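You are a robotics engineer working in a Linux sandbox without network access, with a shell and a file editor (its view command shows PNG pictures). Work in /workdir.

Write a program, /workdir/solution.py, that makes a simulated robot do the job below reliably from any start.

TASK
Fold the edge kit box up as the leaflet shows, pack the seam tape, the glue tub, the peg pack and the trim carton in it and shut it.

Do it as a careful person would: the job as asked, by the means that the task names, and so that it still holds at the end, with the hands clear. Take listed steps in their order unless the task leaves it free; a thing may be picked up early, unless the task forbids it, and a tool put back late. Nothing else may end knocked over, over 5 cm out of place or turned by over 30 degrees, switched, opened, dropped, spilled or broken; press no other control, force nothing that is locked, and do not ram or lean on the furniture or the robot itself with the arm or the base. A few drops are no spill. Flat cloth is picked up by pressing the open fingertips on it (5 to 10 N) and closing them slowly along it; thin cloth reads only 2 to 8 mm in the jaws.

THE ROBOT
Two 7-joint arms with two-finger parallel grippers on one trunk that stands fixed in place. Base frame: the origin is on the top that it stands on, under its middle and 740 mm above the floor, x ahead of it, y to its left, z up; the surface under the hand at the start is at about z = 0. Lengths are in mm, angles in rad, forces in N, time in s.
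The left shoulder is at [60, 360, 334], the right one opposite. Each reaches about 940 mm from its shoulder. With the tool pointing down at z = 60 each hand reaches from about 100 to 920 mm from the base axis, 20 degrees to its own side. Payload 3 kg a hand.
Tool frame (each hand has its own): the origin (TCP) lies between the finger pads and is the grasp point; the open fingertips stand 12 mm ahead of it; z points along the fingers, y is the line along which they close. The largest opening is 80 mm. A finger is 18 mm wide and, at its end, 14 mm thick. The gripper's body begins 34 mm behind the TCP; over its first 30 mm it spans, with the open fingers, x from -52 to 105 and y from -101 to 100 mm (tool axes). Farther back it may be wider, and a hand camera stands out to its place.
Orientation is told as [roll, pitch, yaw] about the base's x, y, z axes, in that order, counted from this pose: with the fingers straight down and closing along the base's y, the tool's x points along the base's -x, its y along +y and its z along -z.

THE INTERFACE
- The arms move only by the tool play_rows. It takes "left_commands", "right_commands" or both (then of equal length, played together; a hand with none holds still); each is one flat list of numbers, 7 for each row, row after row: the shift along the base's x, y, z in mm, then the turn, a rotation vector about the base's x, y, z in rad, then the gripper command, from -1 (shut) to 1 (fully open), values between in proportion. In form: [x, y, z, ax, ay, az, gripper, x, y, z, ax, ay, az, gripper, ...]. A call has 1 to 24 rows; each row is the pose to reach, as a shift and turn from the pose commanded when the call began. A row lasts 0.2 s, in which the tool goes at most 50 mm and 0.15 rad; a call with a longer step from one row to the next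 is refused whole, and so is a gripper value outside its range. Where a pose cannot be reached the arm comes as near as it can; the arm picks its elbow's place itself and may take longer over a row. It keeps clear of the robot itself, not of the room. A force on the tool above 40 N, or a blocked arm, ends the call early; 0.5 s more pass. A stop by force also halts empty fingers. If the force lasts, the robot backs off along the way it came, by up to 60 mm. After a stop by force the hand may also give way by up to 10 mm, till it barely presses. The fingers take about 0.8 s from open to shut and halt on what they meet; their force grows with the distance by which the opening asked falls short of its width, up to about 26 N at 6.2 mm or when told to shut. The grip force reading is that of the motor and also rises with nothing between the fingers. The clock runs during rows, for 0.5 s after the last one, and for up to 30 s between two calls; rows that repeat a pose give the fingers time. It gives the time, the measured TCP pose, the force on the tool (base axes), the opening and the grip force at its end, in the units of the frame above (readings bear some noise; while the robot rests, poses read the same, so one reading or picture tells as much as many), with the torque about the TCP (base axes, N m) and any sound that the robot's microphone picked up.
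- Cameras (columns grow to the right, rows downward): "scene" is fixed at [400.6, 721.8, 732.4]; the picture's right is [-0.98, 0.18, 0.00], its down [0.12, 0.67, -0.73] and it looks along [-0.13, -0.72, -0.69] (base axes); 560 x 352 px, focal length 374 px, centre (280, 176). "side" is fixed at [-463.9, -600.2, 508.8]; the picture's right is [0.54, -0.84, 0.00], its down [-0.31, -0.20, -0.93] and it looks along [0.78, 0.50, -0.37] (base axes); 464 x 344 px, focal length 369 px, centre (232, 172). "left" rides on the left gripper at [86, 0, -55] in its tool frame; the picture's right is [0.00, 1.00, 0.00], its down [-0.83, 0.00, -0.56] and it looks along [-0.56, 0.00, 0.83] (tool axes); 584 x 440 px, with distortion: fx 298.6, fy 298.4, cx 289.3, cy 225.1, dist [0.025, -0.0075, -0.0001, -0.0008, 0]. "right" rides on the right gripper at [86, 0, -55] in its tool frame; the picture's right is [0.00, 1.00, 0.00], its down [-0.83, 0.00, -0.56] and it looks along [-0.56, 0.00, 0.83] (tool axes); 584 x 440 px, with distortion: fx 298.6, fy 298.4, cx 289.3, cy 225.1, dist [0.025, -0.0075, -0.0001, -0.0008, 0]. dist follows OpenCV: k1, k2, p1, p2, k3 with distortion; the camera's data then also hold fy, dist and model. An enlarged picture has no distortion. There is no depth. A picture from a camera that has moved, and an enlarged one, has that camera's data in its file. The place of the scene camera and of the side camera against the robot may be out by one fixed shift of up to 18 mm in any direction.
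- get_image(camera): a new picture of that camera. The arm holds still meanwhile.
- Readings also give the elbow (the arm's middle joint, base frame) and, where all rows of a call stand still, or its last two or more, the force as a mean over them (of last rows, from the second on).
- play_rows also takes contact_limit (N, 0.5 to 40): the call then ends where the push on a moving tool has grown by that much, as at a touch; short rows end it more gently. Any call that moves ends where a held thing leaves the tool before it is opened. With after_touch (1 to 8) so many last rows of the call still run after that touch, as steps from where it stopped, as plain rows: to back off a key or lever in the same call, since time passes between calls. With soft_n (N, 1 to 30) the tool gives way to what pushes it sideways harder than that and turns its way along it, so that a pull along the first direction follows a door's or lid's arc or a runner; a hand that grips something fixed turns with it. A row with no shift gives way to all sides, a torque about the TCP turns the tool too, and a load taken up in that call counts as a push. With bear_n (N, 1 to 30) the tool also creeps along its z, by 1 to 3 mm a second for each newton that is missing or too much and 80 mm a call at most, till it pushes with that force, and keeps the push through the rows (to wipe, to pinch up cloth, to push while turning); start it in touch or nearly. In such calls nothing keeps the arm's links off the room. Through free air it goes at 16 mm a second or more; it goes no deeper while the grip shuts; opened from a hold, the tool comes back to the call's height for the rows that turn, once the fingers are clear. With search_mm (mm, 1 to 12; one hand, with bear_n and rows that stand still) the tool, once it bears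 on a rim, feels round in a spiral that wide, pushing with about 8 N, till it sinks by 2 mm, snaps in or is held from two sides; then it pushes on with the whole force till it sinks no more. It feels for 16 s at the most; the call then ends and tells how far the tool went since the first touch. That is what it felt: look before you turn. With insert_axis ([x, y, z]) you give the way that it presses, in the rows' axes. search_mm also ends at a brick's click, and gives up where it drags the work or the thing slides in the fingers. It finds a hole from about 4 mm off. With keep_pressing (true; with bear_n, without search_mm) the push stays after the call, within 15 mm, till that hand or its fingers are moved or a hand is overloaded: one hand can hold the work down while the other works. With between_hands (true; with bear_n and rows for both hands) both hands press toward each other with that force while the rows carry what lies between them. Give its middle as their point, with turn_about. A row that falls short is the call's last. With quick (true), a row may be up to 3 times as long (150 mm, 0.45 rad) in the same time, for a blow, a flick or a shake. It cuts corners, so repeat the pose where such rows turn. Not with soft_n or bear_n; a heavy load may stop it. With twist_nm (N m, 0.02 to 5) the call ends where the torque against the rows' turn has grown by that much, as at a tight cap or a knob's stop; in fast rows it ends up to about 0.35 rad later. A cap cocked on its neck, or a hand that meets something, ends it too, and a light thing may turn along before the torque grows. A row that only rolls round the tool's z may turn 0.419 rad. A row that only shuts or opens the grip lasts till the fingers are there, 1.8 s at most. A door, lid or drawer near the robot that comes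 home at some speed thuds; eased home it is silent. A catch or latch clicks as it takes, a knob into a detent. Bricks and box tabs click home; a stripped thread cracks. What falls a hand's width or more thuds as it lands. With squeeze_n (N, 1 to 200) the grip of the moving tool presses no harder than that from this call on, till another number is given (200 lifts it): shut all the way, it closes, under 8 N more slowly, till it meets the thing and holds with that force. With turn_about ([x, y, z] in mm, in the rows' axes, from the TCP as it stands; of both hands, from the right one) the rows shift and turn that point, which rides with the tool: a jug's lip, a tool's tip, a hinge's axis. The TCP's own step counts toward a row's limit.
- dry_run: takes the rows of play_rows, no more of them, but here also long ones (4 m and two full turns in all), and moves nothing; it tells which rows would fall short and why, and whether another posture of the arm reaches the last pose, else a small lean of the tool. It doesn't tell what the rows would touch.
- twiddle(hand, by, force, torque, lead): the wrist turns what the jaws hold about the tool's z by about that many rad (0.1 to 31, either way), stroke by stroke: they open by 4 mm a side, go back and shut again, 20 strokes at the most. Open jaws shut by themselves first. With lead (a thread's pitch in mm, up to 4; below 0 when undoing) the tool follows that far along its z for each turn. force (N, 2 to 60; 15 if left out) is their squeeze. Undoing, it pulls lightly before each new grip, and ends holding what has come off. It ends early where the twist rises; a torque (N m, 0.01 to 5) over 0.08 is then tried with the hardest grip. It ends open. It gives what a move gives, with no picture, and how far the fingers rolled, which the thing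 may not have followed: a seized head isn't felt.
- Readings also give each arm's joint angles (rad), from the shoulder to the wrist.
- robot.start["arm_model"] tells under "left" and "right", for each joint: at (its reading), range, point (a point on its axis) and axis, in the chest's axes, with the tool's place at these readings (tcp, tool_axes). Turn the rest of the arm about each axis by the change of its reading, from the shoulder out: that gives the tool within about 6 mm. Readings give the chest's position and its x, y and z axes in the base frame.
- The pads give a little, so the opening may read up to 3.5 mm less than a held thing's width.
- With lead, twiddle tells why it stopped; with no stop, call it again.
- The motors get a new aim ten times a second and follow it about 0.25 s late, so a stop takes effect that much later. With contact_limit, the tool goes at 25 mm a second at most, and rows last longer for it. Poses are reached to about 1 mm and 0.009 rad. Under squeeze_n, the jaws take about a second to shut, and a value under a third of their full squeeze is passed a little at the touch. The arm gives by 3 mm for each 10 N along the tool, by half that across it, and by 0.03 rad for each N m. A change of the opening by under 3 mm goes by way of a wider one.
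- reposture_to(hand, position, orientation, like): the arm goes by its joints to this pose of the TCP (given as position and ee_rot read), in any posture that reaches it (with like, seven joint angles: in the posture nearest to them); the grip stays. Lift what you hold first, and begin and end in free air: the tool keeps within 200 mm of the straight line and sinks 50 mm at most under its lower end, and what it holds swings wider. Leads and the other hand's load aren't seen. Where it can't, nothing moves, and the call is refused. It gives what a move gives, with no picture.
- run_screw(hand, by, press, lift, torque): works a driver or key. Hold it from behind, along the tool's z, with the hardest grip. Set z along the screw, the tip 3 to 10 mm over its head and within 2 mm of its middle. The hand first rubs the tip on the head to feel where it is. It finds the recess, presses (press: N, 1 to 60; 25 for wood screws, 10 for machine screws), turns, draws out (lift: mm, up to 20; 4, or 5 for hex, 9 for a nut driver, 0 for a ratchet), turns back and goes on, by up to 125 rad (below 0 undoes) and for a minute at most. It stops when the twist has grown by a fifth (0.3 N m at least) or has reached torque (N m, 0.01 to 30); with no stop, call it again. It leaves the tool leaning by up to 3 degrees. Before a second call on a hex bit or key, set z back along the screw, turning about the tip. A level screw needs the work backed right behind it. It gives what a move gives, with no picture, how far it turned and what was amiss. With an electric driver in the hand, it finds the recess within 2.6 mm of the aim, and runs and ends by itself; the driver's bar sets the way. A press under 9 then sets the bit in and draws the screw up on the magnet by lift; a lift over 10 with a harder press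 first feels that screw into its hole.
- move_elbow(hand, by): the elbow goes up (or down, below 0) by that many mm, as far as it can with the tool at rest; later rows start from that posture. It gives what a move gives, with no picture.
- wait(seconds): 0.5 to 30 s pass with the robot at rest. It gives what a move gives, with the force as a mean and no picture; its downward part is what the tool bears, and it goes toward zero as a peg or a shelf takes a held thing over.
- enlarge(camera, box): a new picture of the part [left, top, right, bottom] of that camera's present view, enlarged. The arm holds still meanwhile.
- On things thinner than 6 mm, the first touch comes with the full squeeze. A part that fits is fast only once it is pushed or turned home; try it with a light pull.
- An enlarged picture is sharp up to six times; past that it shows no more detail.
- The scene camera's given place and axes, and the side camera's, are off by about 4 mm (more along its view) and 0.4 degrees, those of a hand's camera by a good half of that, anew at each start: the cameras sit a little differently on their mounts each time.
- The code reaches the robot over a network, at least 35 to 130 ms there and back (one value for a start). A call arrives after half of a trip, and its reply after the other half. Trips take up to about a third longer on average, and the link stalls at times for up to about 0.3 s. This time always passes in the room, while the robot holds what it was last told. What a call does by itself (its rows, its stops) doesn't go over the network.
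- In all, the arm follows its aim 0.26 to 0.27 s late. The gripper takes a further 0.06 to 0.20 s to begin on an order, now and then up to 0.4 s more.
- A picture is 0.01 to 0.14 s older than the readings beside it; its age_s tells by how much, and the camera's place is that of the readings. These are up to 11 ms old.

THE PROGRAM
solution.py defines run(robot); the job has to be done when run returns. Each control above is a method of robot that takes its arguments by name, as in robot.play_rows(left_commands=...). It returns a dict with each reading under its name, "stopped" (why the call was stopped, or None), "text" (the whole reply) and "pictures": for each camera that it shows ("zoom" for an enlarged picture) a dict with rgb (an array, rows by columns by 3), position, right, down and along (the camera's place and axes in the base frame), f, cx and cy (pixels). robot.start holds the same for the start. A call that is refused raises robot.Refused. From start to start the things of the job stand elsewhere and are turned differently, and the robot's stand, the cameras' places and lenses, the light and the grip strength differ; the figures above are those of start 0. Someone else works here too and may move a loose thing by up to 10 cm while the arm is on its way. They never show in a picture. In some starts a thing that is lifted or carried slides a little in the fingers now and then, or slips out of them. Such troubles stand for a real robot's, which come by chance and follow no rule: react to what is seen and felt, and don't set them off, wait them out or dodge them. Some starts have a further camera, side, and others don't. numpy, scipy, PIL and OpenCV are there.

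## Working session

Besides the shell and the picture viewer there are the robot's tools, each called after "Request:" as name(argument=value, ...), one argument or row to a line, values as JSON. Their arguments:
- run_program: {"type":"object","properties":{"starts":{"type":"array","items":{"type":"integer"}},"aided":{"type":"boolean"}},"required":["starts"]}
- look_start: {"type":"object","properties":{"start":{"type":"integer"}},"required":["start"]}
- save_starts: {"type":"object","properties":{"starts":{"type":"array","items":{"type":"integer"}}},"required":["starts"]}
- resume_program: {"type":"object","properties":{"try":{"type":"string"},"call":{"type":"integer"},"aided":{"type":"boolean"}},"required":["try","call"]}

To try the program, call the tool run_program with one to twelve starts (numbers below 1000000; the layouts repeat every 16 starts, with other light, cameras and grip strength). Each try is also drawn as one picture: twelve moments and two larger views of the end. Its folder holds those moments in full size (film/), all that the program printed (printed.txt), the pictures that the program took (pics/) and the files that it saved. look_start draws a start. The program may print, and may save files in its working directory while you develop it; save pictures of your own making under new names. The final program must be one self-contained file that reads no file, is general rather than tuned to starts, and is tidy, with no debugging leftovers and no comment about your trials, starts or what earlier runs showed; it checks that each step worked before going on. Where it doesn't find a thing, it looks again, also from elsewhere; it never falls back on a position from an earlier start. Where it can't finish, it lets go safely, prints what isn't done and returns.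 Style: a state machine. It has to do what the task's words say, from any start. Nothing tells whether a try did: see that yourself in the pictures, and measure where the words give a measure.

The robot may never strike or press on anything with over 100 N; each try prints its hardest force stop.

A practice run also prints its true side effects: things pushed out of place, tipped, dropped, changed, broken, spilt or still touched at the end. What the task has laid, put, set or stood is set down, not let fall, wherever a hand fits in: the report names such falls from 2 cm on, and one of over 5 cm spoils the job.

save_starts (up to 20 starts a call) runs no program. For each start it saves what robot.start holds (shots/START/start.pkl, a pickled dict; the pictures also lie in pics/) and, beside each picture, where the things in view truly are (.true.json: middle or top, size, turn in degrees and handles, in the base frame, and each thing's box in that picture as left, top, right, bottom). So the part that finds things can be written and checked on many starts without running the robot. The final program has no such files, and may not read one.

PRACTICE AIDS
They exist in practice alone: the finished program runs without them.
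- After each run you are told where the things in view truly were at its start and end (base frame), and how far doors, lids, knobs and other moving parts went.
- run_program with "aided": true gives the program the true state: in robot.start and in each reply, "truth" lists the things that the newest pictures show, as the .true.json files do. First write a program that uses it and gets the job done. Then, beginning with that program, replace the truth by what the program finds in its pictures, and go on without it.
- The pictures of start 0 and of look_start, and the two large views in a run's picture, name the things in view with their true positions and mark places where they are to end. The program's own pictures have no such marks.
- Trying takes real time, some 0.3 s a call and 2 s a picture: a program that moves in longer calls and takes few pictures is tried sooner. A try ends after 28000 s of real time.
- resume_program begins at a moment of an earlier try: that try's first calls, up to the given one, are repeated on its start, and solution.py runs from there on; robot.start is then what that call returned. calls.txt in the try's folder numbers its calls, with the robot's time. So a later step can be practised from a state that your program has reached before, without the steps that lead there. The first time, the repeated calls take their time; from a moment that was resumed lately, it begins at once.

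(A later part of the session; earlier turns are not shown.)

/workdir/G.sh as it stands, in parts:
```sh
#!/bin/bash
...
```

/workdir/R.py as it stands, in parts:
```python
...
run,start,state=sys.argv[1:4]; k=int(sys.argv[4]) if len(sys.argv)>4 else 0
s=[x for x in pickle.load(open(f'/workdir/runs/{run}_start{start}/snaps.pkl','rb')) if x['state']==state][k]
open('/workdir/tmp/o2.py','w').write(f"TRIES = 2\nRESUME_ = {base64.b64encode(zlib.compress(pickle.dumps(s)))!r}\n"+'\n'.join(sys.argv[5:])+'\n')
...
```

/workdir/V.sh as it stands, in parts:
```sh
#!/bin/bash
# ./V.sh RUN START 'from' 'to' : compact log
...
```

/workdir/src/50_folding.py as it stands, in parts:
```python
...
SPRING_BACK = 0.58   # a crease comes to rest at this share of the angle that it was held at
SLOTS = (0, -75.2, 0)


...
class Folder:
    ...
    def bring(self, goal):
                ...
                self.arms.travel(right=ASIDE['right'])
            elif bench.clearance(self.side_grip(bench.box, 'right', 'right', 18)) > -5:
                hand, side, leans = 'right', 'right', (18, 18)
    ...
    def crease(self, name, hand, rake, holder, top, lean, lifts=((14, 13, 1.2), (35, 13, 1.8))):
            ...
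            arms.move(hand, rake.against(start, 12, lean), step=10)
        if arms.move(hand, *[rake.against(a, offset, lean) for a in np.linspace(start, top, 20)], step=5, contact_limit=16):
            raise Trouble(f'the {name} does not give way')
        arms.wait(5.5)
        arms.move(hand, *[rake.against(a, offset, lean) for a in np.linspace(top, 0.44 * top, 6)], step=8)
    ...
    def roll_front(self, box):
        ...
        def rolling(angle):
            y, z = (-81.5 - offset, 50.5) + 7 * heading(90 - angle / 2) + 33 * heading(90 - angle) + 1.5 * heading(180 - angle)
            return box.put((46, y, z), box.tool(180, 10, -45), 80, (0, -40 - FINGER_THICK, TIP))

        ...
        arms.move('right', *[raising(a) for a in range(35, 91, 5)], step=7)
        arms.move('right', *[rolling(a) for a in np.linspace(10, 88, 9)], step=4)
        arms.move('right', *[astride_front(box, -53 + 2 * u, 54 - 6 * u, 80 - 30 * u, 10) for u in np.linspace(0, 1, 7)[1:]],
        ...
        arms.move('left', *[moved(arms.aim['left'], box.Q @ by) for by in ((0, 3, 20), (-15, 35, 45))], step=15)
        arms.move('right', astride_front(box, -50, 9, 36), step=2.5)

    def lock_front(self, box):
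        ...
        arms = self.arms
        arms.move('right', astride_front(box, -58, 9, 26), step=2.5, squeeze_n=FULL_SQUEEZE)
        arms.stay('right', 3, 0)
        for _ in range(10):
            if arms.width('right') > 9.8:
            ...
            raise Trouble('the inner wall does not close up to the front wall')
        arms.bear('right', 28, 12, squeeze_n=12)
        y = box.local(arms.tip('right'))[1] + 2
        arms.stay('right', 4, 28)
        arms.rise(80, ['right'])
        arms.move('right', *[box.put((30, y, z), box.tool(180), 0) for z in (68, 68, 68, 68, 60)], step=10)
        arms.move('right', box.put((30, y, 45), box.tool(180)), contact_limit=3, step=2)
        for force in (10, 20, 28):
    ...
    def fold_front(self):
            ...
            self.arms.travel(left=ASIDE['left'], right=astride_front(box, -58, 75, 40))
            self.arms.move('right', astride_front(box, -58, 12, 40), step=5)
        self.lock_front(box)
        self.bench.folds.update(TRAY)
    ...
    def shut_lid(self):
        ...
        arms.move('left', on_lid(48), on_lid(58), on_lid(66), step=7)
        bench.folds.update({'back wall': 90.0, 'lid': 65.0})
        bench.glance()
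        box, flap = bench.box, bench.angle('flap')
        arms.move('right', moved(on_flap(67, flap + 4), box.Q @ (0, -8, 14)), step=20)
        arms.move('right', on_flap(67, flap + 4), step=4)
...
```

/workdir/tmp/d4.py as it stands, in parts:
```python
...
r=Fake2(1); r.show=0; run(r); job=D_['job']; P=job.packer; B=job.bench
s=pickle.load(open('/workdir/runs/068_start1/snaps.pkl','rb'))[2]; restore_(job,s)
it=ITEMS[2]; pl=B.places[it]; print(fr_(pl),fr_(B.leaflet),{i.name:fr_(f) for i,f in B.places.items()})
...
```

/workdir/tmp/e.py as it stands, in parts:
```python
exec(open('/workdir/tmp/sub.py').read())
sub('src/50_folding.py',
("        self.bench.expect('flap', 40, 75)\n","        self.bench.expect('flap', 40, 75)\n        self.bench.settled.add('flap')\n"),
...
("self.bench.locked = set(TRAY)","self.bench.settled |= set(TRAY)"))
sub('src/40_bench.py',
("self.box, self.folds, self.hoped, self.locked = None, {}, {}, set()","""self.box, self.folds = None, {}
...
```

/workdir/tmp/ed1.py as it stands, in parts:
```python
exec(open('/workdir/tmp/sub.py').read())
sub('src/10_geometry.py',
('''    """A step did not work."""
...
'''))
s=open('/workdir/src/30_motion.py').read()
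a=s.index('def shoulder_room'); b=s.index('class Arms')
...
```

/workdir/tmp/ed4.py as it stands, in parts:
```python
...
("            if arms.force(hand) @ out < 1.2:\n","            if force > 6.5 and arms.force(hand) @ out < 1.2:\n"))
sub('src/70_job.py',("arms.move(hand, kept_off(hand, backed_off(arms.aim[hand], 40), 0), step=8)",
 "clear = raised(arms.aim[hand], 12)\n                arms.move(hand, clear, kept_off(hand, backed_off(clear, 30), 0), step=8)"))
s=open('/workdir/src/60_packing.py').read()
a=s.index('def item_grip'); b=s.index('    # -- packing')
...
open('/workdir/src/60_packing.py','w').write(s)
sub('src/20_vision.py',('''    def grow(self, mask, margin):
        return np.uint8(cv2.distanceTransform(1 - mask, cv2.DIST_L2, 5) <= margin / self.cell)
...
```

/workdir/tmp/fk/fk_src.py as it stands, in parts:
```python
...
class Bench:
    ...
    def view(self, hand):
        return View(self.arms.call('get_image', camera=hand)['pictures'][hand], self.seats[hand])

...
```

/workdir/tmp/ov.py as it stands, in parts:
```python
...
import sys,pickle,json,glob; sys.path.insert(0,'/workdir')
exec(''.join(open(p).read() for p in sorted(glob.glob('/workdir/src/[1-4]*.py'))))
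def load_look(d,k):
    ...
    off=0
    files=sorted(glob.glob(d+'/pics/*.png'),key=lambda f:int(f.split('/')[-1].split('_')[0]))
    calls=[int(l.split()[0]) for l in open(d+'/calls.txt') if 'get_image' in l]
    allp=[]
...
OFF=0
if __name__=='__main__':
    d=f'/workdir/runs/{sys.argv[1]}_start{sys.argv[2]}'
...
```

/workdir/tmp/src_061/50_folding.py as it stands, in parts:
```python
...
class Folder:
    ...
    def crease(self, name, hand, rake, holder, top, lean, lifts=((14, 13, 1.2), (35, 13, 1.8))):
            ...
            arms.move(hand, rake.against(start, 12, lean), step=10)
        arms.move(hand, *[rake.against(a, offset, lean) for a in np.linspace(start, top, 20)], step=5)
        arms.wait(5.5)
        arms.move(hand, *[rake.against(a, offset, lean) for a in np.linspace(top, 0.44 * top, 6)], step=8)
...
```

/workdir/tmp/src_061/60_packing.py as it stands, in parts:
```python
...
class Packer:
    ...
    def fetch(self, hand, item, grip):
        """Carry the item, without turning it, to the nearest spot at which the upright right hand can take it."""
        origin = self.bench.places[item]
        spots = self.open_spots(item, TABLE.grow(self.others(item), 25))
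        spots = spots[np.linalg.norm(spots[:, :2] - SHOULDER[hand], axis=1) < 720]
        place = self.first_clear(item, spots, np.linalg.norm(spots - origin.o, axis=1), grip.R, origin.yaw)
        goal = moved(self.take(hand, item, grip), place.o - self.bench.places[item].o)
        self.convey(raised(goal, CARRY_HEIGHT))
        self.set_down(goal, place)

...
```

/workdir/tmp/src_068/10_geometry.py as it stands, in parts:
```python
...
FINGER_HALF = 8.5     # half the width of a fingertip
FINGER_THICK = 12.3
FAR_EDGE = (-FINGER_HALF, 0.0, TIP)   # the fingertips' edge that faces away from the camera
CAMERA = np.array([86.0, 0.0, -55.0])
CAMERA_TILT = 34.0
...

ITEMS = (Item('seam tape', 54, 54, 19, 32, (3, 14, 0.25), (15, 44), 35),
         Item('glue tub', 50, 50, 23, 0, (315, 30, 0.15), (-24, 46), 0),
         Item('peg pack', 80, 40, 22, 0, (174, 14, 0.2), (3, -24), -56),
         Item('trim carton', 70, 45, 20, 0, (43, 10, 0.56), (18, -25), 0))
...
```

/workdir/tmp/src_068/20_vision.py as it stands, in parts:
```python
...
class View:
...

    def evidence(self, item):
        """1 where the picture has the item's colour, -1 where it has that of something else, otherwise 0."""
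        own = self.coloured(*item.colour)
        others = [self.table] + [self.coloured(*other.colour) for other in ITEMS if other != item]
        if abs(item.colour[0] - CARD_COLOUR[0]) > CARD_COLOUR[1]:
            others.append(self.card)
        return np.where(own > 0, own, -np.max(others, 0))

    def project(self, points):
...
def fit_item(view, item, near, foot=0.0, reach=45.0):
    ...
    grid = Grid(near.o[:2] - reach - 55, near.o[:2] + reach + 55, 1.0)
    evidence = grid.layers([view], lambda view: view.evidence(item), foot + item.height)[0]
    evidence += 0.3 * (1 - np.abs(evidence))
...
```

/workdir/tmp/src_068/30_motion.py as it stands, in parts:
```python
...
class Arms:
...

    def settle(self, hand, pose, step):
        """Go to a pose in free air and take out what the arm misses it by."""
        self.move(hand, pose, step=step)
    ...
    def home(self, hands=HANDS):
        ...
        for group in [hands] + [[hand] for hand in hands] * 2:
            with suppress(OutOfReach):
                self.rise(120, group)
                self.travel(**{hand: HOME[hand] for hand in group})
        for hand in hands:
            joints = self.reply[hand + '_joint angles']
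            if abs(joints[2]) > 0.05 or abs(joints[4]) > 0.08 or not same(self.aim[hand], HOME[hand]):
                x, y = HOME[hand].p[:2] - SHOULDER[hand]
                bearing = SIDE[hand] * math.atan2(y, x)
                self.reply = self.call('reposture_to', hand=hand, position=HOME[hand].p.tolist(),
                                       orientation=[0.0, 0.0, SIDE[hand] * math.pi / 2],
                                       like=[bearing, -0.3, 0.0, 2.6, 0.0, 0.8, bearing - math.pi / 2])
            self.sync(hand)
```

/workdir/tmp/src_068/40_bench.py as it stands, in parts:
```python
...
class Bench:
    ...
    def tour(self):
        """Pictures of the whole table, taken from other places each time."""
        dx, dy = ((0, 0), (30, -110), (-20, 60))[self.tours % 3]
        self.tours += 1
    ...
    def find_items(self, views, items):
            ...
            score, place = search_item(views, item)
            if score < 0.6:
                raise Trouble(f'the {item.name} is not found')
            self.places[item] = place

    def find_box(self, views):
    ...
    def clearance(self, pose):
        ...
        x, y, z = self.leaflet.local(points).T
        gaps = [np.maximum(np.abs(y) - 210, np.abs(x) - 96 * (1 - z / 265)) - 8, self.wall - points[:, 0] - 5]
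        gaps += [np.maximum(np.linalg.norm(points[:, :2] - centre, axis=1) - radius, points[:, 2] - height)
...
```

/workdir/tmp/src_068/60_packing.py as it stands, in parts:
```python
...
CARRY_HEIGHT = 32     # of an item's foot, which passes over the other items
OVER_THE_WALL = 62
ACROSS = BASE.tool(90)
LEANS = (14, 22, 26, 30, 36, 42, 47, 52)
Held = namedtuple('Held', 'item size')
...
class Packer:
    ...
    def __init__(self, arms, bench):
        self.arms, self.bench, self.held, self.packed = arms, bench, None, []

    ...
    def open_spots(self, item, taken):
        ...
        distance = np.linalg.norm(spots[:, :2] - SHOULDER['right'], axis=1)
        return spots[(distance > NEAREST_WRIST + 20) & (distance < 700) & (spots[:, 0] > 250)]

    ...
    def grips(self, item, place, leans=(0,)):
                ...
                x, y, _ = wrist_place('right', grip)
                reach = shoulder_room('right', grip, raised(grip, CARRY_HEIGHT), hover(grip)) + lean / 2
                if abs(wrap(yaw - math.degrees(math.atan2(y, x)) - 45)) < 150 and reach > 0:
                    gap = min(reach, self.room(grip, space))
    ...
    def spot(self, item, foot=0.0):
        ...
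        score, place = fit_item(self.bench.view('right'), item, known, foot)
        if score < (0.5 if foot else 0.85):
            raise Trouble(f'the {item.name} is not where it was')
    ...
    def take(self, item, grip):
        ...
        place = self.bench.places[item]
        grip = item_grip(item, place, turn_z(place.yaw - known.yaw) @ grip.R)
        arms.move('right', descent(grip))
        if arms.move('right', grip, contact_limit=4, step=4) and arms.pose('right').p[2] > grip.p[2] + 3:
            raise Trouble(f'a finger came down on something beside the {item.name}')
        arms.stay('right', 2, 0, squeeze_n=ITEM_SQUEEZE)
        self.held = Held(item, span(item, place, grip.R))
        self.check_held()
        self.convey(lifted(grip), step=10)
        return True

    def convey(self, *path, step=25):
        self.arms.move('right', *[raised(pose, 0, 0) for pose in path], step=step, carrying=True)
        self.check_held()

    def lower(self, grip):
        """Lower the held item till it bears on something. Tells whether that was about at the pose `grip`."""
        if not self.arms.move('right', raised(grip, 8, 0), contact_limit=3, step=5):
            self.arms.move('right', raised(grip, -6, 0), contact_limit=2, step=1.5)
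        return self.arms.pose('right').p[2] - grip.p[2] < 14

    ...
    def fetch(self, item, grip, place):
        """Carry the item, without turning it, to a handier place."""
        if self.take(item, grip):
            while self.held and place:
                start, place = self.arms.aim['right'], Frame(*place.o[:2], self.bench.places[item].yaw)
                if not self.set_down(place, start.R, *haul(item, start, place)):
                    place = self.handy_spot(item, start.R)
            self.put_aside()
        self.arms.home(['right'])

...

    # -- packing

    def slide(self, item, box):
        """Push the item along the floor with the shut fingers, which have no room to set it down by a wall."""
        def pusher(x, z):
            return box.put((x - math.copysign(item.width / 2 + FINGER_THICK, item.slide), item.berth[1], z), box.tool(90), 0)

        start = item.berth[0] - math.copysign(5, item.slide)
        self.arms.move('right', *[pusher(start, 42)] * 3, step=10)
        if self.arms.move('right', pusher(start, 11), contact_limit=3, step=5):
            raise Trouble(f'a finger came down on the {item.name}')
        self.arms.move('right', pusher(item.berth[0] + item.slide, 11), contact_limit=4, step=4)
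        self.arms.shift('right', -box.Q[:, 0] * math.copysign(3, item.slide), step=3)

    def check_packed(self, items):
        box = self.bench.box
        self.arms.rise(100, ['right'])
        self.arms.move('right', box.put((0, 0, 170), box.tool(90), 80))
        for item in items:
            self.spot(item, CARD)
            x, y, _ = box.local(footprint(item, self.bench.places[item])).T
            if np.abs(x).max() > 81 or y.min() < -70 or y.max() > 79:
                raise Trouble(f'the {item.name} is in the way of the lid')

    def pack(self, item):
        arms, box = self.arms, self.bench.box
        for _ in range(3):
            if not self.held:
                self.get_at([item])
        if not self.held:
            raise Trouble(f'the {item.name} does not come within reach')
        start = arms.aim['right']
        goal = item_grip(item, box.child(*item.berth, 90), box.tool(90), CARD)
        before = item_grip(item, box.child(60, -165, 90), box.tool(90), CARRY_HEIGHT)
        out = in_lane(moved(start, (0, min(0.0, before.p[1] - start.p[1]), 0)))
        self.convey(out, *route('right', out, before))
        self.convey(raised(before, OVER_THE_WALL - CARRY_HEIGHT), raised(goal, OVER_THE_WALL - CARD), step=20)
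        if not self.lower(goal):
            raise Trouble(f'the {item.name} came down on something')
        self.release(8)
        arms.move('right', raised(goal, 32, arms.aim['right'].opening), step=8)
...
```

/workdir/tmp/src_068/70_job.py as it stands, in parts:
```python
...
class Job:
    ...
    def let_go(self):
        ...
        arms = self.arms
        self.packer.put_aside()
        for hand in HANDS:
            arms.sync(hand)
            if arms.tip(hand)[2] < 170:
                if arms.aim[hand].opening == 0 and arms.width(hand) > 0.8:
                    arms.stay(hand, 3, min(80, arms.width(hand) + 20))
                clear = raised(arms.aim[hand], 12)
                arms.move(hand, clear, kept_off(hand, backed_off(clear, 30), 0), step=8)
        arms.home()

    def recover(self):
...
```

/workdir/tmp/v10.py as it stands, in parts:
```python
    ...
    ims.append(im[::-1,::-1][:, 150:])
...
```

```bash
cd /workdir; grep -B7 -A2 -h 'SPOT glue tub 1.63 (266.0,-102.0' runs/068_start*/log.txt | cut -c1-170; grep -h -A1 'set_down:11' runs/06[4-8]_start*/log.txt | grep SPOT | sed -e 's/.*moved/moved/' -e 's/ z\[.*//' | sort | uniq -c | sort -k1nr | awk '{m=$2; sub(/.*moved\(/,"",m); sub(/\).*/,"",m); split(m,a,","); if (a[1]*a[1]+a[2]*a[2]>5) print}'; grep -h 'left the tool\|not between' runs/06[4-8]_start*/log.txt | grep -v 'roll_front\|lock_front' | cut -c1-140
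```

```text
93 t148 take:10<fetch:2   R(90.4,-246.3,12.5) w66.3 |  
94 t150 take:12<fetch:2   R(90.4,-246.1,12.5) w48.8 |  
95 t152 convey:1<take:15   R(89.3,-246.6,44.5) F(0.6,0.7,-1.7) w48.7 |  
96 t156 convey:1<set_down:4   R(251.7,-118.0,44.3) w48.7 |  
97 t157 lower:2<set_down:5   R(251.5,-118.3,25.4) w48.7 |   touch
98 t159 release:1<set_down:9   R(251.5,-118.3,25.5) w65.4 |  
99 t162 set_down:11<fetch:5   R(263.5,-69.4,98.8) F(-0.9,0.7,-0.3) w65.4 |  
  SPOT glue tub 1.63 (266.0,-102.0,0.0) moved(14.0,14.0) err(0.0,0.0) 0 z[0.0, 23.0] tilt0 pic [(100, 'right')]
101 t164 withdraw:1<set_down:13   R(264.1,-69.6,169.0) w65.4 |  
102 t167 fetch:8<get_at:12   R(309.1,-169.7,248.1) w79.6 |  
      1 moved(14.0,14.0) err(0.0,0.0) 0
      1 moved(2.0,5.0) err(0.0,4.0) 0
104 t173 carry_blank:15<bring:11   R(7.0,-85.8,8.2) F(1.3,-0.8,1.5) w34.1 |  (265.6,32.8,10.0) STOP stopped in row 9 (right hand): the held 
109 t185 convey:1<set_down:4   R(268.4,-129.3,39.6) w32.0 |   STOP stopped in row 8 (right hand): the held thing left the tool; the commande
*** TROUBLE in clear the table: the glue tub is not between the fingers
121 t203 carry_blank:15<bring:11   R(-2.4,-86.4,8.4) F(1.0,-1.2,2.7) w40.1 |  (293.9,12.1,3.7) STOP stopped in row 19 (right hand): the held
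39 t64 convey:1<set_down:4   R(346.6,-246.1,39.9) w19.0 |   STOP stopped in row 9 (right hand): the held thing left the tool; the commanded 
*** TROUBLE in clear the table: stopped in row 9 (right hand): the held thing left the tool; the commanded pose is now the measured one
140 t230 put_aside:4<let_go:3   R(189.7,1.8,30.6) F(-0.9,0.4,-0.8) w9.6 ql(0.18,-0.68,-0.35,2.67,-0.24,1.13,-1.05) qr(1.19,1.46,-0.09,0.48,-
*** TROUBLE in clear the table: the trim carton is not between the fingers
*** TROUBLE in clear the table: the seam tape is not between the fingers
```

```bash
cd /workdir; grep -h 'inbox' runs/06[4-8]_start*/log.txt | sed -e 's/ pic .*//' | cut -c1-150; W=150 ./V.sh 068 5 '=== pack the peg' '=== pack the trim'; W=190 ./G.sh 068 2 9 0 2 | tail -9
```

```text
  SPOT seam tape 1.61 (379.0,-21.0,0.0) moved(4.0,0.0) err(2.0,0.0) 0 z[3.0, 22.0] tilt0 inbox(53.9,44.7)
  SPOT glue tub 1.58 (302.7,-7.5,0.0) moved(0.0,-1.0) err(-0.3,-1.5) 0 z[3.0, 26.0] tilt0 inbox(-23.8,45.0)
  SPOT peg pack 1.14 (262.5,-70.9,82.0) moved(0.0,0.0) err(1.5,-0.9) 1 z[3.0, 25.0] tilt0 inbox(-53.0,-24.0)
  SPOT trim carton 0.71 (334.3,-85.3,80.0) moved(2.0,-2.0) err(1.3,0.7) -1 z[3.0, 23.0] tilt0 inbox(20.3,-26.6)
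  SPOT seam tape 1.45 (374.5,-23.9,0.0) moved(4.0,1.0) err(0.5,0.1) 0 z[3.0, 22.0] tilt0 inbox(53.8,45.6)
  SPOT glue tub 1.46 (298.3,-9.9,0.0) moved(0.0,1.0) err(-0.7,0.1) 0 z[3.0, 26.0] tilt0 inbox(-24.2,47.0)
  SPOT peg pack 0.87 (260.3,-75.8,-92.0) moved(2.0,-1.0) err(4.3,-1.8) 7 z[3.0, 25.0] tilt0 inbox(-50.9,-24.7)
  SPOT trim carton 0.77 (330.3,-81.4,80.0) moved(2.0,6.0) err(2.3,5.6) 0 z[3.0, 23.0] tilt0 inbox(19.0,-18.8)
=== pack the peg pack | call 486 real 1174
487 get_at:3   L(3,497,318) w79.6 |  (314,-60,-9)
489 take:3   R(463,-255,116) w55.5 |  
  SPOT peg pack 1.79 (465,-255,-90) moved(1,1) err(1,-1) 0 z[0, 22.0] tilt0
491 take:9   R(464,-254,35) w55.5 |  
492 take:10   R(465,-254,7) w55.5 |  
493 take:12   R(465,-254,7) w39.7 |  
494 convey:1   R(464,-254,39) w39.7 |  
495 convey:1   R(59,-164,39) w39.7 |  (314,-60,-9)
496 convey:1   R(2,-23,69) w39.7 |  (314,-59,-9)
497 lower:2   R(2,-23,17) w39.7 |  (314,-59,-9)
498 lower:3   R(2,-23,10) w39.7 |  (314,-59,-9) touch
499 release:1   R(2,-23,10) w47.8 |  (314,-59,-9)
500 pack:16   R(2,-23,42) w47.8 |  (314,-59,-9)
501 slide:6   R(40,-23,42) w0.1 |  (314,-59,-9)
502 slide:7   R(39,-24,11) w0.1 |  (314,-59,-9)
503 slide:9   R(-20,-24,11) w0.1 |  (314,-59,-9)
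504 slide:10   R(-17,-23,11) w0.1 |  (314,-59,-9)
505 check_packed:2   R(-18,-23,86) w0.1 |  (314,-59,-9)
506 check_packed:3   R(-0,0,169) w79.8 |  (314,-59,-9)
  SPOT peg pack 0.87 (260,-75,-92) moved(2,-1) err(4,-1) 7 z[3, 25.0] tilt0 inbox(-50,-24)
  FIT ok 0.1s (314,-59,-9) n260 0.92 err(-0,0,0) BW=29/29 LID=6/6
=== pack the trim carton | call 511 real 1217
465 t933 convey:1<pack:11   R(60.6,-165.6,39.1) w55.4 |  (316.8,-55.1,-9.6)
466 t937 convey:1<pack:12   R(14.4,44.6,70.1) w55.4 |  (316.9,-55.0,-9.7)
467 t940 lower:2<pack:13   R(14.6,43.3,18.9) w55.4 |  (316.8,-55.1,-9.6)
468 t942 lower:3<pack:13   R(14.3,43.3,10.6) w55.4 |  (316.8,-55.1,-9.6) touch
469 t943 release:1<pack:15   R(14.3,43.8,10.6) w62.1 |  (316.8,-55.1,-9.6)
470 t945 pack:16<pack:2   R(15.0,42.4,43.0) w62.1 |  (316.8,-55.1,-9.6)
471 t947 slide:6<pack:18   R(-28.4,43.5,42.2) w29.4 |  (316.9,-55.0,-9.7)
472 t949 slide:7<pack:18   R(-29.3,42.4,21.9) w0.1 |  (316.8,-55.1,-9.6) touch
*** TROUBLE in pack the seam tape: a finger came down on the seam tape
```

```bash
cd /workdir; cat > tmp/pc.py <<'E'
"""pc.py RUN START callno... : the pictures of those calls with item evidence"""
import sys,pickle,json,glob; sys.path.insert(0,'/workdir')
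exec(''.join(open(p).read() for p in sorted(glob.glob('/workdir/src/[1-4]*.py'))))
def load_pic(d,n):
    files=sorted(glob.glob(d+'/pics/*.png'),key=lambda f:int(f.split('/')[-1].split('_')[0]))
    calls=[int(l.split()[0]) for l in open(d+'/calls.txt') if 'get_image' in l]
    f=files[calls.index(n)-len(calls)]; j=json.load(open(f[:-4]+'.json')); j['rgb']=cv2.imread(f)[...,::-1]
    seats=pickle.load(open(d+'/snaps.pkl','rb'))[-1]['seats']
    return View(j,np.array(seats['right' if 'right' in f else 'left'])),j['rgb'][...,::-1].copy()
if __name__=='__main__':
    rows=[]
    for a in sys.argv[1:]:
        run,start,n,k=a.split(',')
        v,im=load_pic(f'/workdir/runs/{run}_start{start}',int(n)); e=v.evidence(ITEMS[int(k)])
        rows.append(np.hstack([im,cv2.cvtColor(np.uint8(127+127*e),cv2.COLOR_GRAY2BGR)]))
    cv2.imwrite('/workdir/tmp/v.png',np.vstack(rows))
E
grep -h 'inbox' runs/068_start5/log.txt | sed -e 's/.* pic //'; n=$(grep 'SPOT trim.*inbox' runs/068_start5/log.txt | sed -e 's/.*pic \[(//' -e 's/,.*//'); python3 tmp/pc.py 068,5,$n,3 068,5,507,2
```

```text
[(461, 'right')]
[(482, 'right')]
[(507, 'right')]
[(528, 'right')]
```

View /workdir/tmp/v.png

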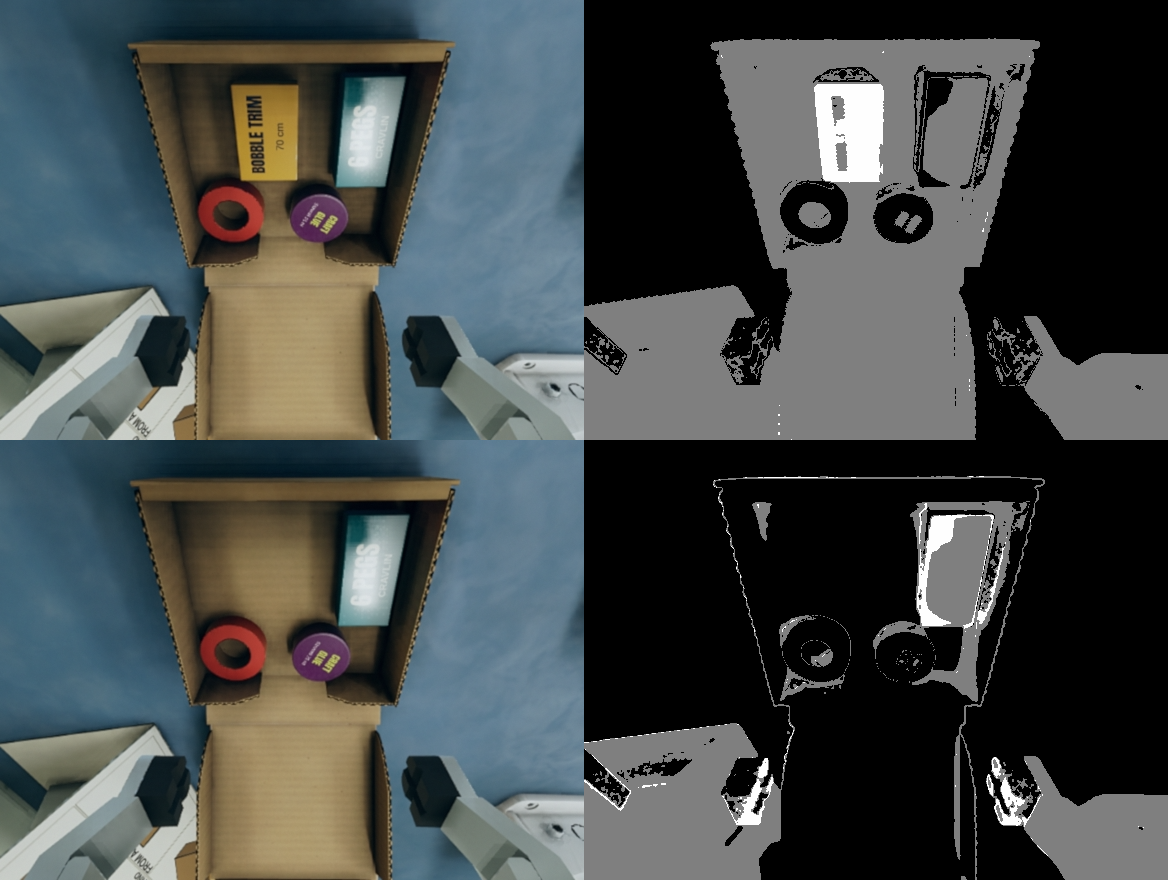

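```bash
cd /workdir; cat > tmp/ed5.py <<'E'
exec(open('/workdir/tmp/sub.py').read())
sub('src/10_geometry.py',
("(15, 44), 35)", "(15, 44), 32)"),
("(3, -24), -56)", "(3, -24), -53)"))
sub('src/20_vision.py',
('''    def evidence(self, item):
        """1 where the picture has the item's colour, -1 where it has that of something else, otherwise 0."""
        own = self.coloured(*item.colour)
        others = [self.table] + [self.coloured(*other.colour) for other in ITEMS if other != item]
        if abs(item.colour[0] - CARD_COLOUR[0]) > CARD_COLOUR[1]:
            others.append(self.card)
        return np.where(own > 0, own, -np.max(others, 0))
''','''    def evidence(self, item, boxed=False):
        """1 where the picture has the item's colour, -1 where it has that of something else, otherwise 0.

        In the box, what is bright and pale is an item's glare, and what is dark is the walls' shadow.
        """
        own, (_, saturation, value) = self.coloured(*item.colour), cv2.split(self.hsv)
        others = [self.coloured(*other.colour) for other in ITEMS if other != item]
        if boxed:
            own = own * (value > 0.16) + (value > 0.55) * (saturation < 0.3) * (1 - self.card)
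            others += [self.card, value < 0.16]
        else:
            others += [self.table] + [self.card] * (abs(item.colour[0] - CARD_COLOUR[0]) > CARD_COLOUR[1])
        return np.where(own > 0, 1, -np.max(others, 0)).astype(np.float32)
'''),
("lambda view: view.evidence(item), foot + item.height)[0]", "lambda view: view.evidence(item, foot == CARD), foot + item.height)[0]"))
sub('src/30_motion.py',
('''    def settle(self, hand, pose, step):
''','''    def shut(self, hand):
        self.stay(hand, 1, 0, squeeze_n=FULL_SQUEEZE)

    def feel(self, hand, goal, force, step):
        """Go toward the goal. Tells whether something is in the way, which has to stop the hand twice at one place."""
        stops = []
        while self.move(hand, goal, contact_limit=force, step=step):
            stops.append(self.pose(hand).p)
            if len(stops) > 1 and np.linalg.norm(stops[-1] - stops[-2]) < 2.5:
                return True
        return False

    def settle(self, hand, pose, step):
'''),
('''                x, y = HOME[hand].p[:2] - SHOULDER[hand]
''','''                if self.aim[hand].p[2] < 110:
                    raise OutOfReach(f'the {hand} hand does not get clear of the work')
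                x, y = HOME[hand].p[:2] - SHOULDER[hand]
'''))
sub('src/40_bench.py',
("(-20, 60))", "(-20, -50))"),
("96 * (1 - z / 265)) - 8,", "96 * (1 - z / 265)) - 2,"),
('''            if score < 0.6:
                raise Trouble(f'the {item.name} is not found')
            self.places[item] = place
''','''            if score > 0.6:
                self.places[item] = place
            elif not self.is_boxed(item):
                raise Trouble(f'the {item.name} is not found')

    def is_boxed(self, item):
        return self.angle('front wall') > 80 and np.abs(self.box.local(self.places[item].o)).max() < 80
'''))
sub('src/50_folding.py',
("18)) > -5:", "18)) > 1:"),
('''        if arms.move(hand, *[rake.against(a, offset, lean) for a in np.linspace(start, top, 20)], step=5, contact_limit=16):
            raise Trouble(f'the {name} does not give way')
''','''        arms.move(hand, *[rake.against(a, offset, lean) for a in np.linspace(start, top, 20)], step=5)
'''),
('''            y, z = (-81.5 - offset, 50.5) + 7 * heading(90 - angle / 2) + 33 * heading(90 - angle) + 1.5 * heading(180 - angle)
''','''            """Sliding out along the inner wall, the finger bends the wall top's crease rather than the next one."""
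            crease = (-81.5 - offset, 50.5) + 7 * heading(90 - 0.75 * angle)
            y, z = crease + np.interp(angle, (35, 88), (19, 32)) * heading(90 - angle) + CARD / 2 * heading(180 - angle)
'''),
("np.linspace(10, 88, 9)], step=4)", "np.linspace(35, 88, 7)], step=4)"),
('''        arms.move('right', astride_front(box, -50, 9, 36), step=2.5)
''','''        arms.move('right', astride_front(box, -59, 22, 27), astride_front(box, -59, 9.5, 27), step=2.5)
'''),
('''        arms.move('right', astride_front(box, -58, 9, 26), step=2.5, squeeze_n=FULL_SQUEEZE)
        arms.stay('right', 3, 0)
''','''        arms.shut('right')
'''),
('''        arms.bear('right', 28, 12, squeeze_n=12)
        y = box.local(arms.tip('right'))[1] + 2
''','''        for squeeze in (12, 8, 6, 6, 6):
            arms.bear('right', 29, 12, squeeze_n=squeeze)
            if arms.tip('right')[2] < 7.2:
                break
        y = box.local(arms.tip('right'))[1] + 2
'''),
('''        arms.move('right', *[box.put((30, y, z), box.tool(180), 0) for z in (68, 68, 68, 68, 60)], step=10)
''','''        arms.shut('right')
        arms.move('right', *[box.put((30, y, z), box.tool(180)) for z in (68, 60)], step=10)
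'''),
('''            self.arms.move('right', astride_front(box, -58, 12, 40), step=5)
''','''            self.arms.move('right', astride_front(box, -58, 22, 40), astride_front(box, -59, 9.5, 27), step=4)
'''),
('''        bench.folds.update({'back wall': 90.0, 'lid': 65.0})
        bench.glance()
        box, flap = bench.box, bench.angle('flap')
''','''        box, flap = box.child(0, -LID_PUSH), bench.angle('flap')
'''),
('''SLOTS = (0, -75.2, 0)
''','''LID_PUSH = 3.5       # the packed box slides this far while its lid is pushed over
SLOTS = (0, -75.2, 0)
'''))
p='/workdir/src/60_packing.py'; s=open(p).read()
s=s[:s.index("    # -- packing")]+'''    # -- packing

    def carry_in(self, item):
        """Take the item from the table, see how it sits in the fingers and lift it over the front wall."""
        arms, box = self.arms, self.bench.box
        for _ in range(3):
            if not self.held:
                self.get_at([item])
        if not self.held:
            raise Trouble(f'the {item.name} does not come within reach')
        start, gate = arms.aim['right'], box.child(*GATE, 90)
        before = item_grip(item, gate, box.tool(90), CARRY_HEIGHT)
        out = in_lane(moved(start, (0, min(0.0, before.p[1] - start.p[1]), 0)))
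        self.convey(out, *route('right', out, before))
        score, seen = fit_item(self.bench.view('right'), item, gate, CARRY_HEIGHT, reach=25)
        crept = box.local(seen.o)[1] - GATE[1]
        self.convey(raised(before, OVER_THE_WALL - CARRY_HEIGHT), step=20)
        self.stow(item, crept if score > 0.85 and abs(crept) > 3 else 0.0)

    def stow(self, item, crept=0.0):
        """Set the held item down at its berth. It has crept that far along the box's y in the fingers."""
        arms, box = self.arms, self.bench.box
        goal = item_grip(item, box.child(item.berth[0], item.berth[1] - crept, 90), box.tool(90), CARD)
        self.convey(raised(goal, OVER_THE_WALL - CARD), step=20)
        if not self.lower(goal):
            before = item_grip(item, box.child(*GATE, 90), box.tool(90), OVER_THE_WALL)
            self.convey(raised(goal, OVER_THE_WALL - CARD), before, step=15)
            self.park()
            raise Trouble(f'the {item.name} came down on something')
        self.release(8)
        self.bench.places[item] = box.child(*item.berth, 90)
        arms.move('right', raised(goal, 32, arms.aim['right'].opening), step=8)
        if item.slide:
            self.slide(item, box)

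    def slide(self, item, box):
        """Push the item along the floor with the shut fingers, which have no room to set it down by a wall."""
        def pusher(x, z):
            return box.put((x - math.copysign(item.width / 2 + FINGER_THICK, item.slide), item.berth[1], z), box.tool(90))

        arms, start = self.arms, item.berth[0] - math.copysign(8, item.slide)
        arms.shut('right')
        arms.move('right', pusher(start, 42), step=10)
        if arms.feel('right', pusher(start, 11), 3, step=5):
            raise Trouble(f'a finger came down on the {item.name}')
        arms.feel('right', pusher(item.berth[0] + item.slide, 11), 4, step=4)
        arms.shift('right', -box.Q[:, 0] * math.copysign(3, item.slide), step=3)
        self.bench.places[item] = box.child(item.berth[0] + item.slide, item.berth[1], 90)

    def look_in(self, item):
        """Find the item in the box. Tells whether it lies where it should."""
        box = self.bench.box
        self.arms.rise(100, ['right'])
        for station in ((0, 0, 170), (35, -30, 150), (10, 30, 195)):
            with suppress(Trouble):
                self.arms.travel(right=box.put(station, box.tool(90), 80))
                self.spot(item, CARD)
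                place = self.bench.places[item]
                miss = box.local(place.o)[:2] - item.berth - (item.slide, 0)
                return np.abs(miss).max() < 8 and (item.round or abs(wrap(place.yaw - box.yaw - 90, 0, 180)) < 12)
        raise Trouble(f'the {item.name} is not seen in the box')

    def stow_again(self, item):
        """Take up an item that lies amiss in the box and set it down anew, if the fingers have room to."""
        arms, box, place = self.arms, self.bench.box, self.bench.places[item]
        space = TABLE.distances(self.others(item))
        for yaw in sorted(range(0, 181, 15), key=lambda yaw: abs(yaw - 90)):
            R = box.tool(yaw if item.round else wrap(place.yaw - box.yaw, 90, 180))
            grip = item_grip(item, place, R, CARD)._replace(opening=item.width + 10)
            knuckles = [(x, s * (grip.opening / 2 + KNUCKLE), 0) for x in (-FINGER_HALF, FINGER_HALF) for s in (-1, 1)]
            x, y, _ = box.local(grip.p + knuckles @ R.T).T
            if np.abs(x).max() < 84 and np.abs(y).max() < 73 and self.room(grip, space) > 0:
                arms.travel(right=raised(grip, 70))
                self.grasp(item, grip)
                self.convey(raised(grip, OVER_THE_WALL - CARD), step=10)
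                return self.stow(item)

    def pack(self, item):
        if not self.bench.is_boxed(item):
            self.carry_in(item)
        if not self.look_in(item):
            self.stow_again(item)
            self.look_in(item)
        x, y, _ = self.bench.box.local(footprint(item, self.bench.places[item])).T
        if np.abs(x).max() > 82 or y.min() < -71 or y.max() > 80:
            raise Trouble(f'the {item.name} is in the way of the lid')
        self.packed.add(item)
        self.bench.look()


'''
open(p,'w').write(s)
sub('src/60_packing.py',
("OVER_THE_WALL = 62\n", "OVER_THE_WALL = 62\nGATE = (60, -165)     # where an item is lifted over the front wall, in the box frame\n"),
("arms, bench, None, []", "arms, bench, None, set()"),
("& (spots[:, 0] > 250)]", "& (spots[:, 0] > 250) & (spots[:, 1] < -60)]"),
("hover(grip)) + lean / 2\n", "hover(grip)) + (lean / 2 or -8)\n"),
("if score < (0.5 if foot else 0.85):", "if score < 0.85:"),
('''        grip = item_grip(item, place, turn_z(place.yaw - known.yaw) @ grip.R)
        arms.move('right', descent(grip))
        if arms.move('right', grip, contact_limit=4, step=4) and arms.pose('right').p[2] > grip.p[2] + 3:
            raise Trouble(f'a finger came down on something beside the {item.name}')
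        arms.stay('right', 2, 0, squeeze_n=ITEM_SQUEEZE)
        self.held = Held(item, span(item, place, grip.R))
        self.check_held()
        self.convey(lifted(grip), step=10)
        return True
''','''        grip = item_grip(item, place, turn_z(place.yaw - known.yaw) @ grip.R)
        self.grasp(item, grip)
        self.convey(lifted(grip), step=10)
        return True

    def grasp(self, item, grip):
        arms = self.arms
        arms.move('right', descent(grip))
        if arms.feel('right', grip, 4, step=4) and arms.pose('right').p[2] > grip.p[2] + 3:
            raise Trouble(f'a finger came down on something beside the {item.name}')
        arms.stay('right', 2, 0, squeeze_n=ITEM_SQUEEZE)
        self.held = Held(item, span(item, self.bench.places[item], grip.R))
        self.check_held()
'''),
('''        if not self.arms.move('right', raised(grip, 8, 0), contact_limit=3, step=5):
            self.arms.move('right', raised(grip, -6, 0), contact_limit=2, step=1.5)
''','''        if not self.arms.feel('right', raised(grip, 8, 0), 3, step=5):
            self.arms.move('right', raised(grip, -6, 0), contact_limit=2, step=1.5)
'''),
('''            while self.held and place:
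                start, place = self.arms.aim['right'], Frame(*place.o[:2], self.bench.places[item].yaw)
                if not self.set_down(place, start.R, *haul(item, start, place)):
                    place = self.handy_spot(item, start.R)
            self.put_aside()
''','''            origin = self.bench.places[item]
            for goal in (Frame(*place.o[:2], origin.yaw), origin):
                start = self.arms.aim['right']
                if self.set_down(goal, start.R, *haul(item, start, goal)):
                    break
            self.put_aside()
'''),
('''"""Carry the item, without turning it, to a handier place."""''','''"""Carry the item, without turning it, to a handier place, or back if that place is not free."""'''))
sub('src/10_geometry.py',("FINGER_THICK = 12.3\n","FINGER_THICK = 12.3\nKNUCKLE = 26.0        # how thick a finger is at its root\n"))
sub('src/70_job.py',
('''        self.packer.put_aside()
        for hand in HANDS:
            arms.sync(hand)
            if arms.tip(hand)[2] < 170:
                if arms.aim[hand].opening == 0 and arms.width(hand) > 0.8:
                    arms.stay(hand, 3, min(80, arms.width(hand) + 20))
                clear = raised(arms.aim[hand], 12)
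                arms.move(hand, clear, kept_off(hand, backed_off(clear, 30), 0), step=8)
        arms.home()
''','''        with suppress(OutOfReach):
            self.packer.put_aside()
        for hand in HANDS:
            arms.sync(hand)
            if arms.aim[hand].opening == 0 and arms.width(hand) > 0.8:
                with suppress(OutOfReach):
                    arms.stay(hand, 3, min(80, arms.width(hand) + 20))
        for hand in HANDS:
            if arms.tip(hand)[2] < 170:
                clear = raised(arms.aim[hand], 12)
                with suppress(OutOfReach):
                    arms.roam({hand: [clear, kept_off(hand, backed_off(clear, 30), 0)]}, 8)
        arms.home()
'''))
E
python3 tmp/ed5.py; sed -i 's/p.packed = \[I\[n\] for n in s\[.packed.\]\]/p.packed = {I[n] for n in s["packed"]}/' dev.py; ./build.sh dev tmp/o1.py; cat tmp/o1.py
cat > tmp/g2.py <<'E'
import sys,re; sys.argv=['x']; exec(open('/workdir/tmp/pc.py').read().split("if __name__")[0])
I={i.name:i for i in ITEMS}
for d in sys.stdin.read().split():
  for l in open(d+'/log.txt'):
    m=re.match(r"  SPOT (\w+ \w+) (\S+) \((.*?)\) moved\((.*?)\) err\((.*?)\) (\S+) .*inbox.*pic \[\((\d+)",l)
    if m:
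        it=I[m[1]]; p=np.array(eval(m[3])); e=np.array(eval(m[5])); T=Frame(*(p[:2]-e),p[2]-float(m[6]))
        v,_=load_pic(d,int(m[7])); s,f=fit_item(v,it,Frame(*(p[:2]-eval(m[4])),T.yaw),CARD)
        print(d[-10:],it.name,m[2],e,m[6],'->',round(s,2),(f.o-T.o)[:2].round(1),0 if it.round else round(wrap(f.yaw-T.yaw,0,180)))
E
echo /workdir/runs/068_start5 /workdir/runs/066_start11 | python3 tmp/g2.py
```

```text
1954 solution.py
TRIES = 4
068_start5 seam tape 1.45 [0.5 0.1] 0 -> 1.86 [-0.5  1.1] 0
068_start5 glue tub 1.46 [-0.7  0.1] 0 -> 1.59 [-0.7 -0.9] 0
068_start5 peg pack 0.87 [ 4.3 -1.8] 7 -> 1.85 [1.3 0.2] 0
068_start5 trim carton 0.77 [2.3 5.6] 0 -> 1.75 [1.3 1.6] 0
66_start11 seam tape 1.61 [2. 0.] 0 -> 1.8 [2. 0.] 0
66_start11 glue tub 1.58 [-0.3 -1.5] 0 -> 1.6 [-0.3 -1.5] 0
66_start11 peg pack 1.14 [ 1.5 -0.9] 1 -> 1.91 [1.5 0.1] 0
66_start11 trim carton 0.71 [1.3 0.7] -1 -> 1.76 [1.3 0.7] -1
```

```bash
cd /workdir; python3 - <<'E'
exec(open('/workdir/tmp/sub.py').read())
sub('src/60_packing.py',
('''        self.convey(raised(goal, OVER_THE_WALL - CARD), step=20)
        if not self.lower(goal):''','''        self.bench.places[item] = box.child(*item.berth, 90)
        self.convey(raised(goal, OVER_THE_WALL - CARD), step=20)
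        if not self.lower(goal):'''),
('''        self.release(8)
        self.bench.places[item] = box.child(*item.berth, 90)
''','''        self.release(8)
'''))
E
cat fk.sh; ./build.sh dev tmp/o1.py; (time STOP="fold up the left side" bash fk.sh) 2>&1 | cut -c1-200 | tail -40
```

```text
#!/bin/bash
cd /workdir
(timeout 570 python3 fake2.py 0 1 2 3 4 5 6 7 > tmp/a.txt 2>&1 & timeout 570 python3 fake2.py 8 9 10 11 12 13 14 15 > tmp/b.txt 2>&1; wait)
cat tmp/a.txt tmp/b.txt | grep -v "^ *File\|^ *[~^]\|^    [a-z]" | sed -e 's/seam tape/T/g;s/glue tub/G/g;s/peg pack/P/g;s/trim carton/C/g;s/\.0//g;s/ |clear the table//' | cut -c1-150 | head -${1:-90}
1954 solution.py
   mast-arm -4 right.fore @ release:1<set_down:9
   mast-arm 0 right.fore @ set_down:11<fetch:6
## layout 3
   t 187 T(464,-256,90) G(496,-172,90) P(572,-156,90) C(544,-244,90)
   feet -0 right[-70, 0] @ take:3<fetch:2
   feet -3 right[-45, 0] @ grasp:2<take:9
## layout 4
   t 208 T(500,-76,90) G(464,-256,90) P(540,-240,90) C(496,-152,90)
## layout 5
   t 189 T(500,-164,90) G(588,-172,90) P(472,-244,90) C(548,-244,90)
## layout 6
   t 135 T(252,-604,0) G(450,-432,0) P(252,-708,9) C(340,-496,34)
## layout 7
   t 127 T(464,-256,90) G(552,-256,90) P(496,-176,90) C(572,-184,90)
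## layout 8
   t 241 T(440,-304,90) G(480,-216,90) P(520,-292,90) C(496,-144,90)
   mast-arm -7 right.bulge @ grasp:3<take:9
   mast-arm -2 right.bulge @ convey:1<take:10
## layout 9
   t 181 T(440,-304,90) G(480,-216,90) P(520,-292,90) C(596,-292,90)
   feet -1 right[30, 0] @ grasp:2<take:9
   feet 3 right[30, 0] @ convey:1<take:10
## layout 10
   t 214 T(484,-212,90) G(432,-308,90) P(508,-292,90) C(496,-136,90)
   feet 2 right[0, 0] @ grasp:3<take:9
## layout 11
   t 152 T(372,-356,90) G(456,-268,90) P(452,-344,90) C(528,-344,90)
## layout 12
   t 187 T(440,-304,90) G(568,-220,90) P(488,-204,90) C(520,-292,90)
## layout 13
   t 159 T(357,-331,0) G(456,-268,90) P(440,-344,90) C(516,-344,90)
   reach -1  @ grasp:2<take:9
## layout 14
   t 184 T(500,-164,90) G(588,-172,90) P(472,-244,90) C(548,-244,90)
## layout 15
   t 178 T(468,-356,90) G(372,-360,90) P(456,-276,90) C(548,-344,90)

real	0m21.809s
user	0m41.065s
sys	0m0.266s
```

```bash
cd /workdir; head -14 tmp/a.txt | cut -c1-170; ./build.sh dev tmp/o1.py; cp -r src tmp/src_069
```

```text
## layout 0
   t 211 seam tape(472.0,-292.0,90.0) glue tub(476.0,-356.0,90.0) peg pack(552.0,-340.0,90.0) trim carton(392.0,-348.0,90.0)
## layout 1
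   t 95 seam tape(356.0,-584.0,0.0) glue tub(252.0,-728.0,0.0) peg pack(412.0,-487.0,-45.0) trim carton(255.0,-629.0,-80.0)
## layout 2
   t 192 seam tape(508.0,-352.0,90.0) glue tub(560.0,-288.0,90.0) peg pack(404.0,-344.0,90.0) trim carton(476.0,-276.0,90.0)
   mast-arm -7 right.bulge @ convey:1<set_down:4 |clear the table
   mast-arm -4 right.fore @ lower:3<set_down:5 |clear the table
   mast-arm -4 right.fore @ release:1<set_down:9 |clear the table
   mast-arm 0 right.fore @ set_down:11<fetch:6 |clear the table
## layout 3
   t 187 seam tape(464.0,-256.0,90.0) glue tub(496.0,-172.0,90.0) peg pack(572.0,-156.0,90.0) trim carton(544.0,-244.0,90.0)
   feet -0 right[-70, 0] @ take:3<fetch:2 |clear the table
   feet -3 right[-45, 0] @ grasp:2<take:9 |clear the table
1954 solution.py
```

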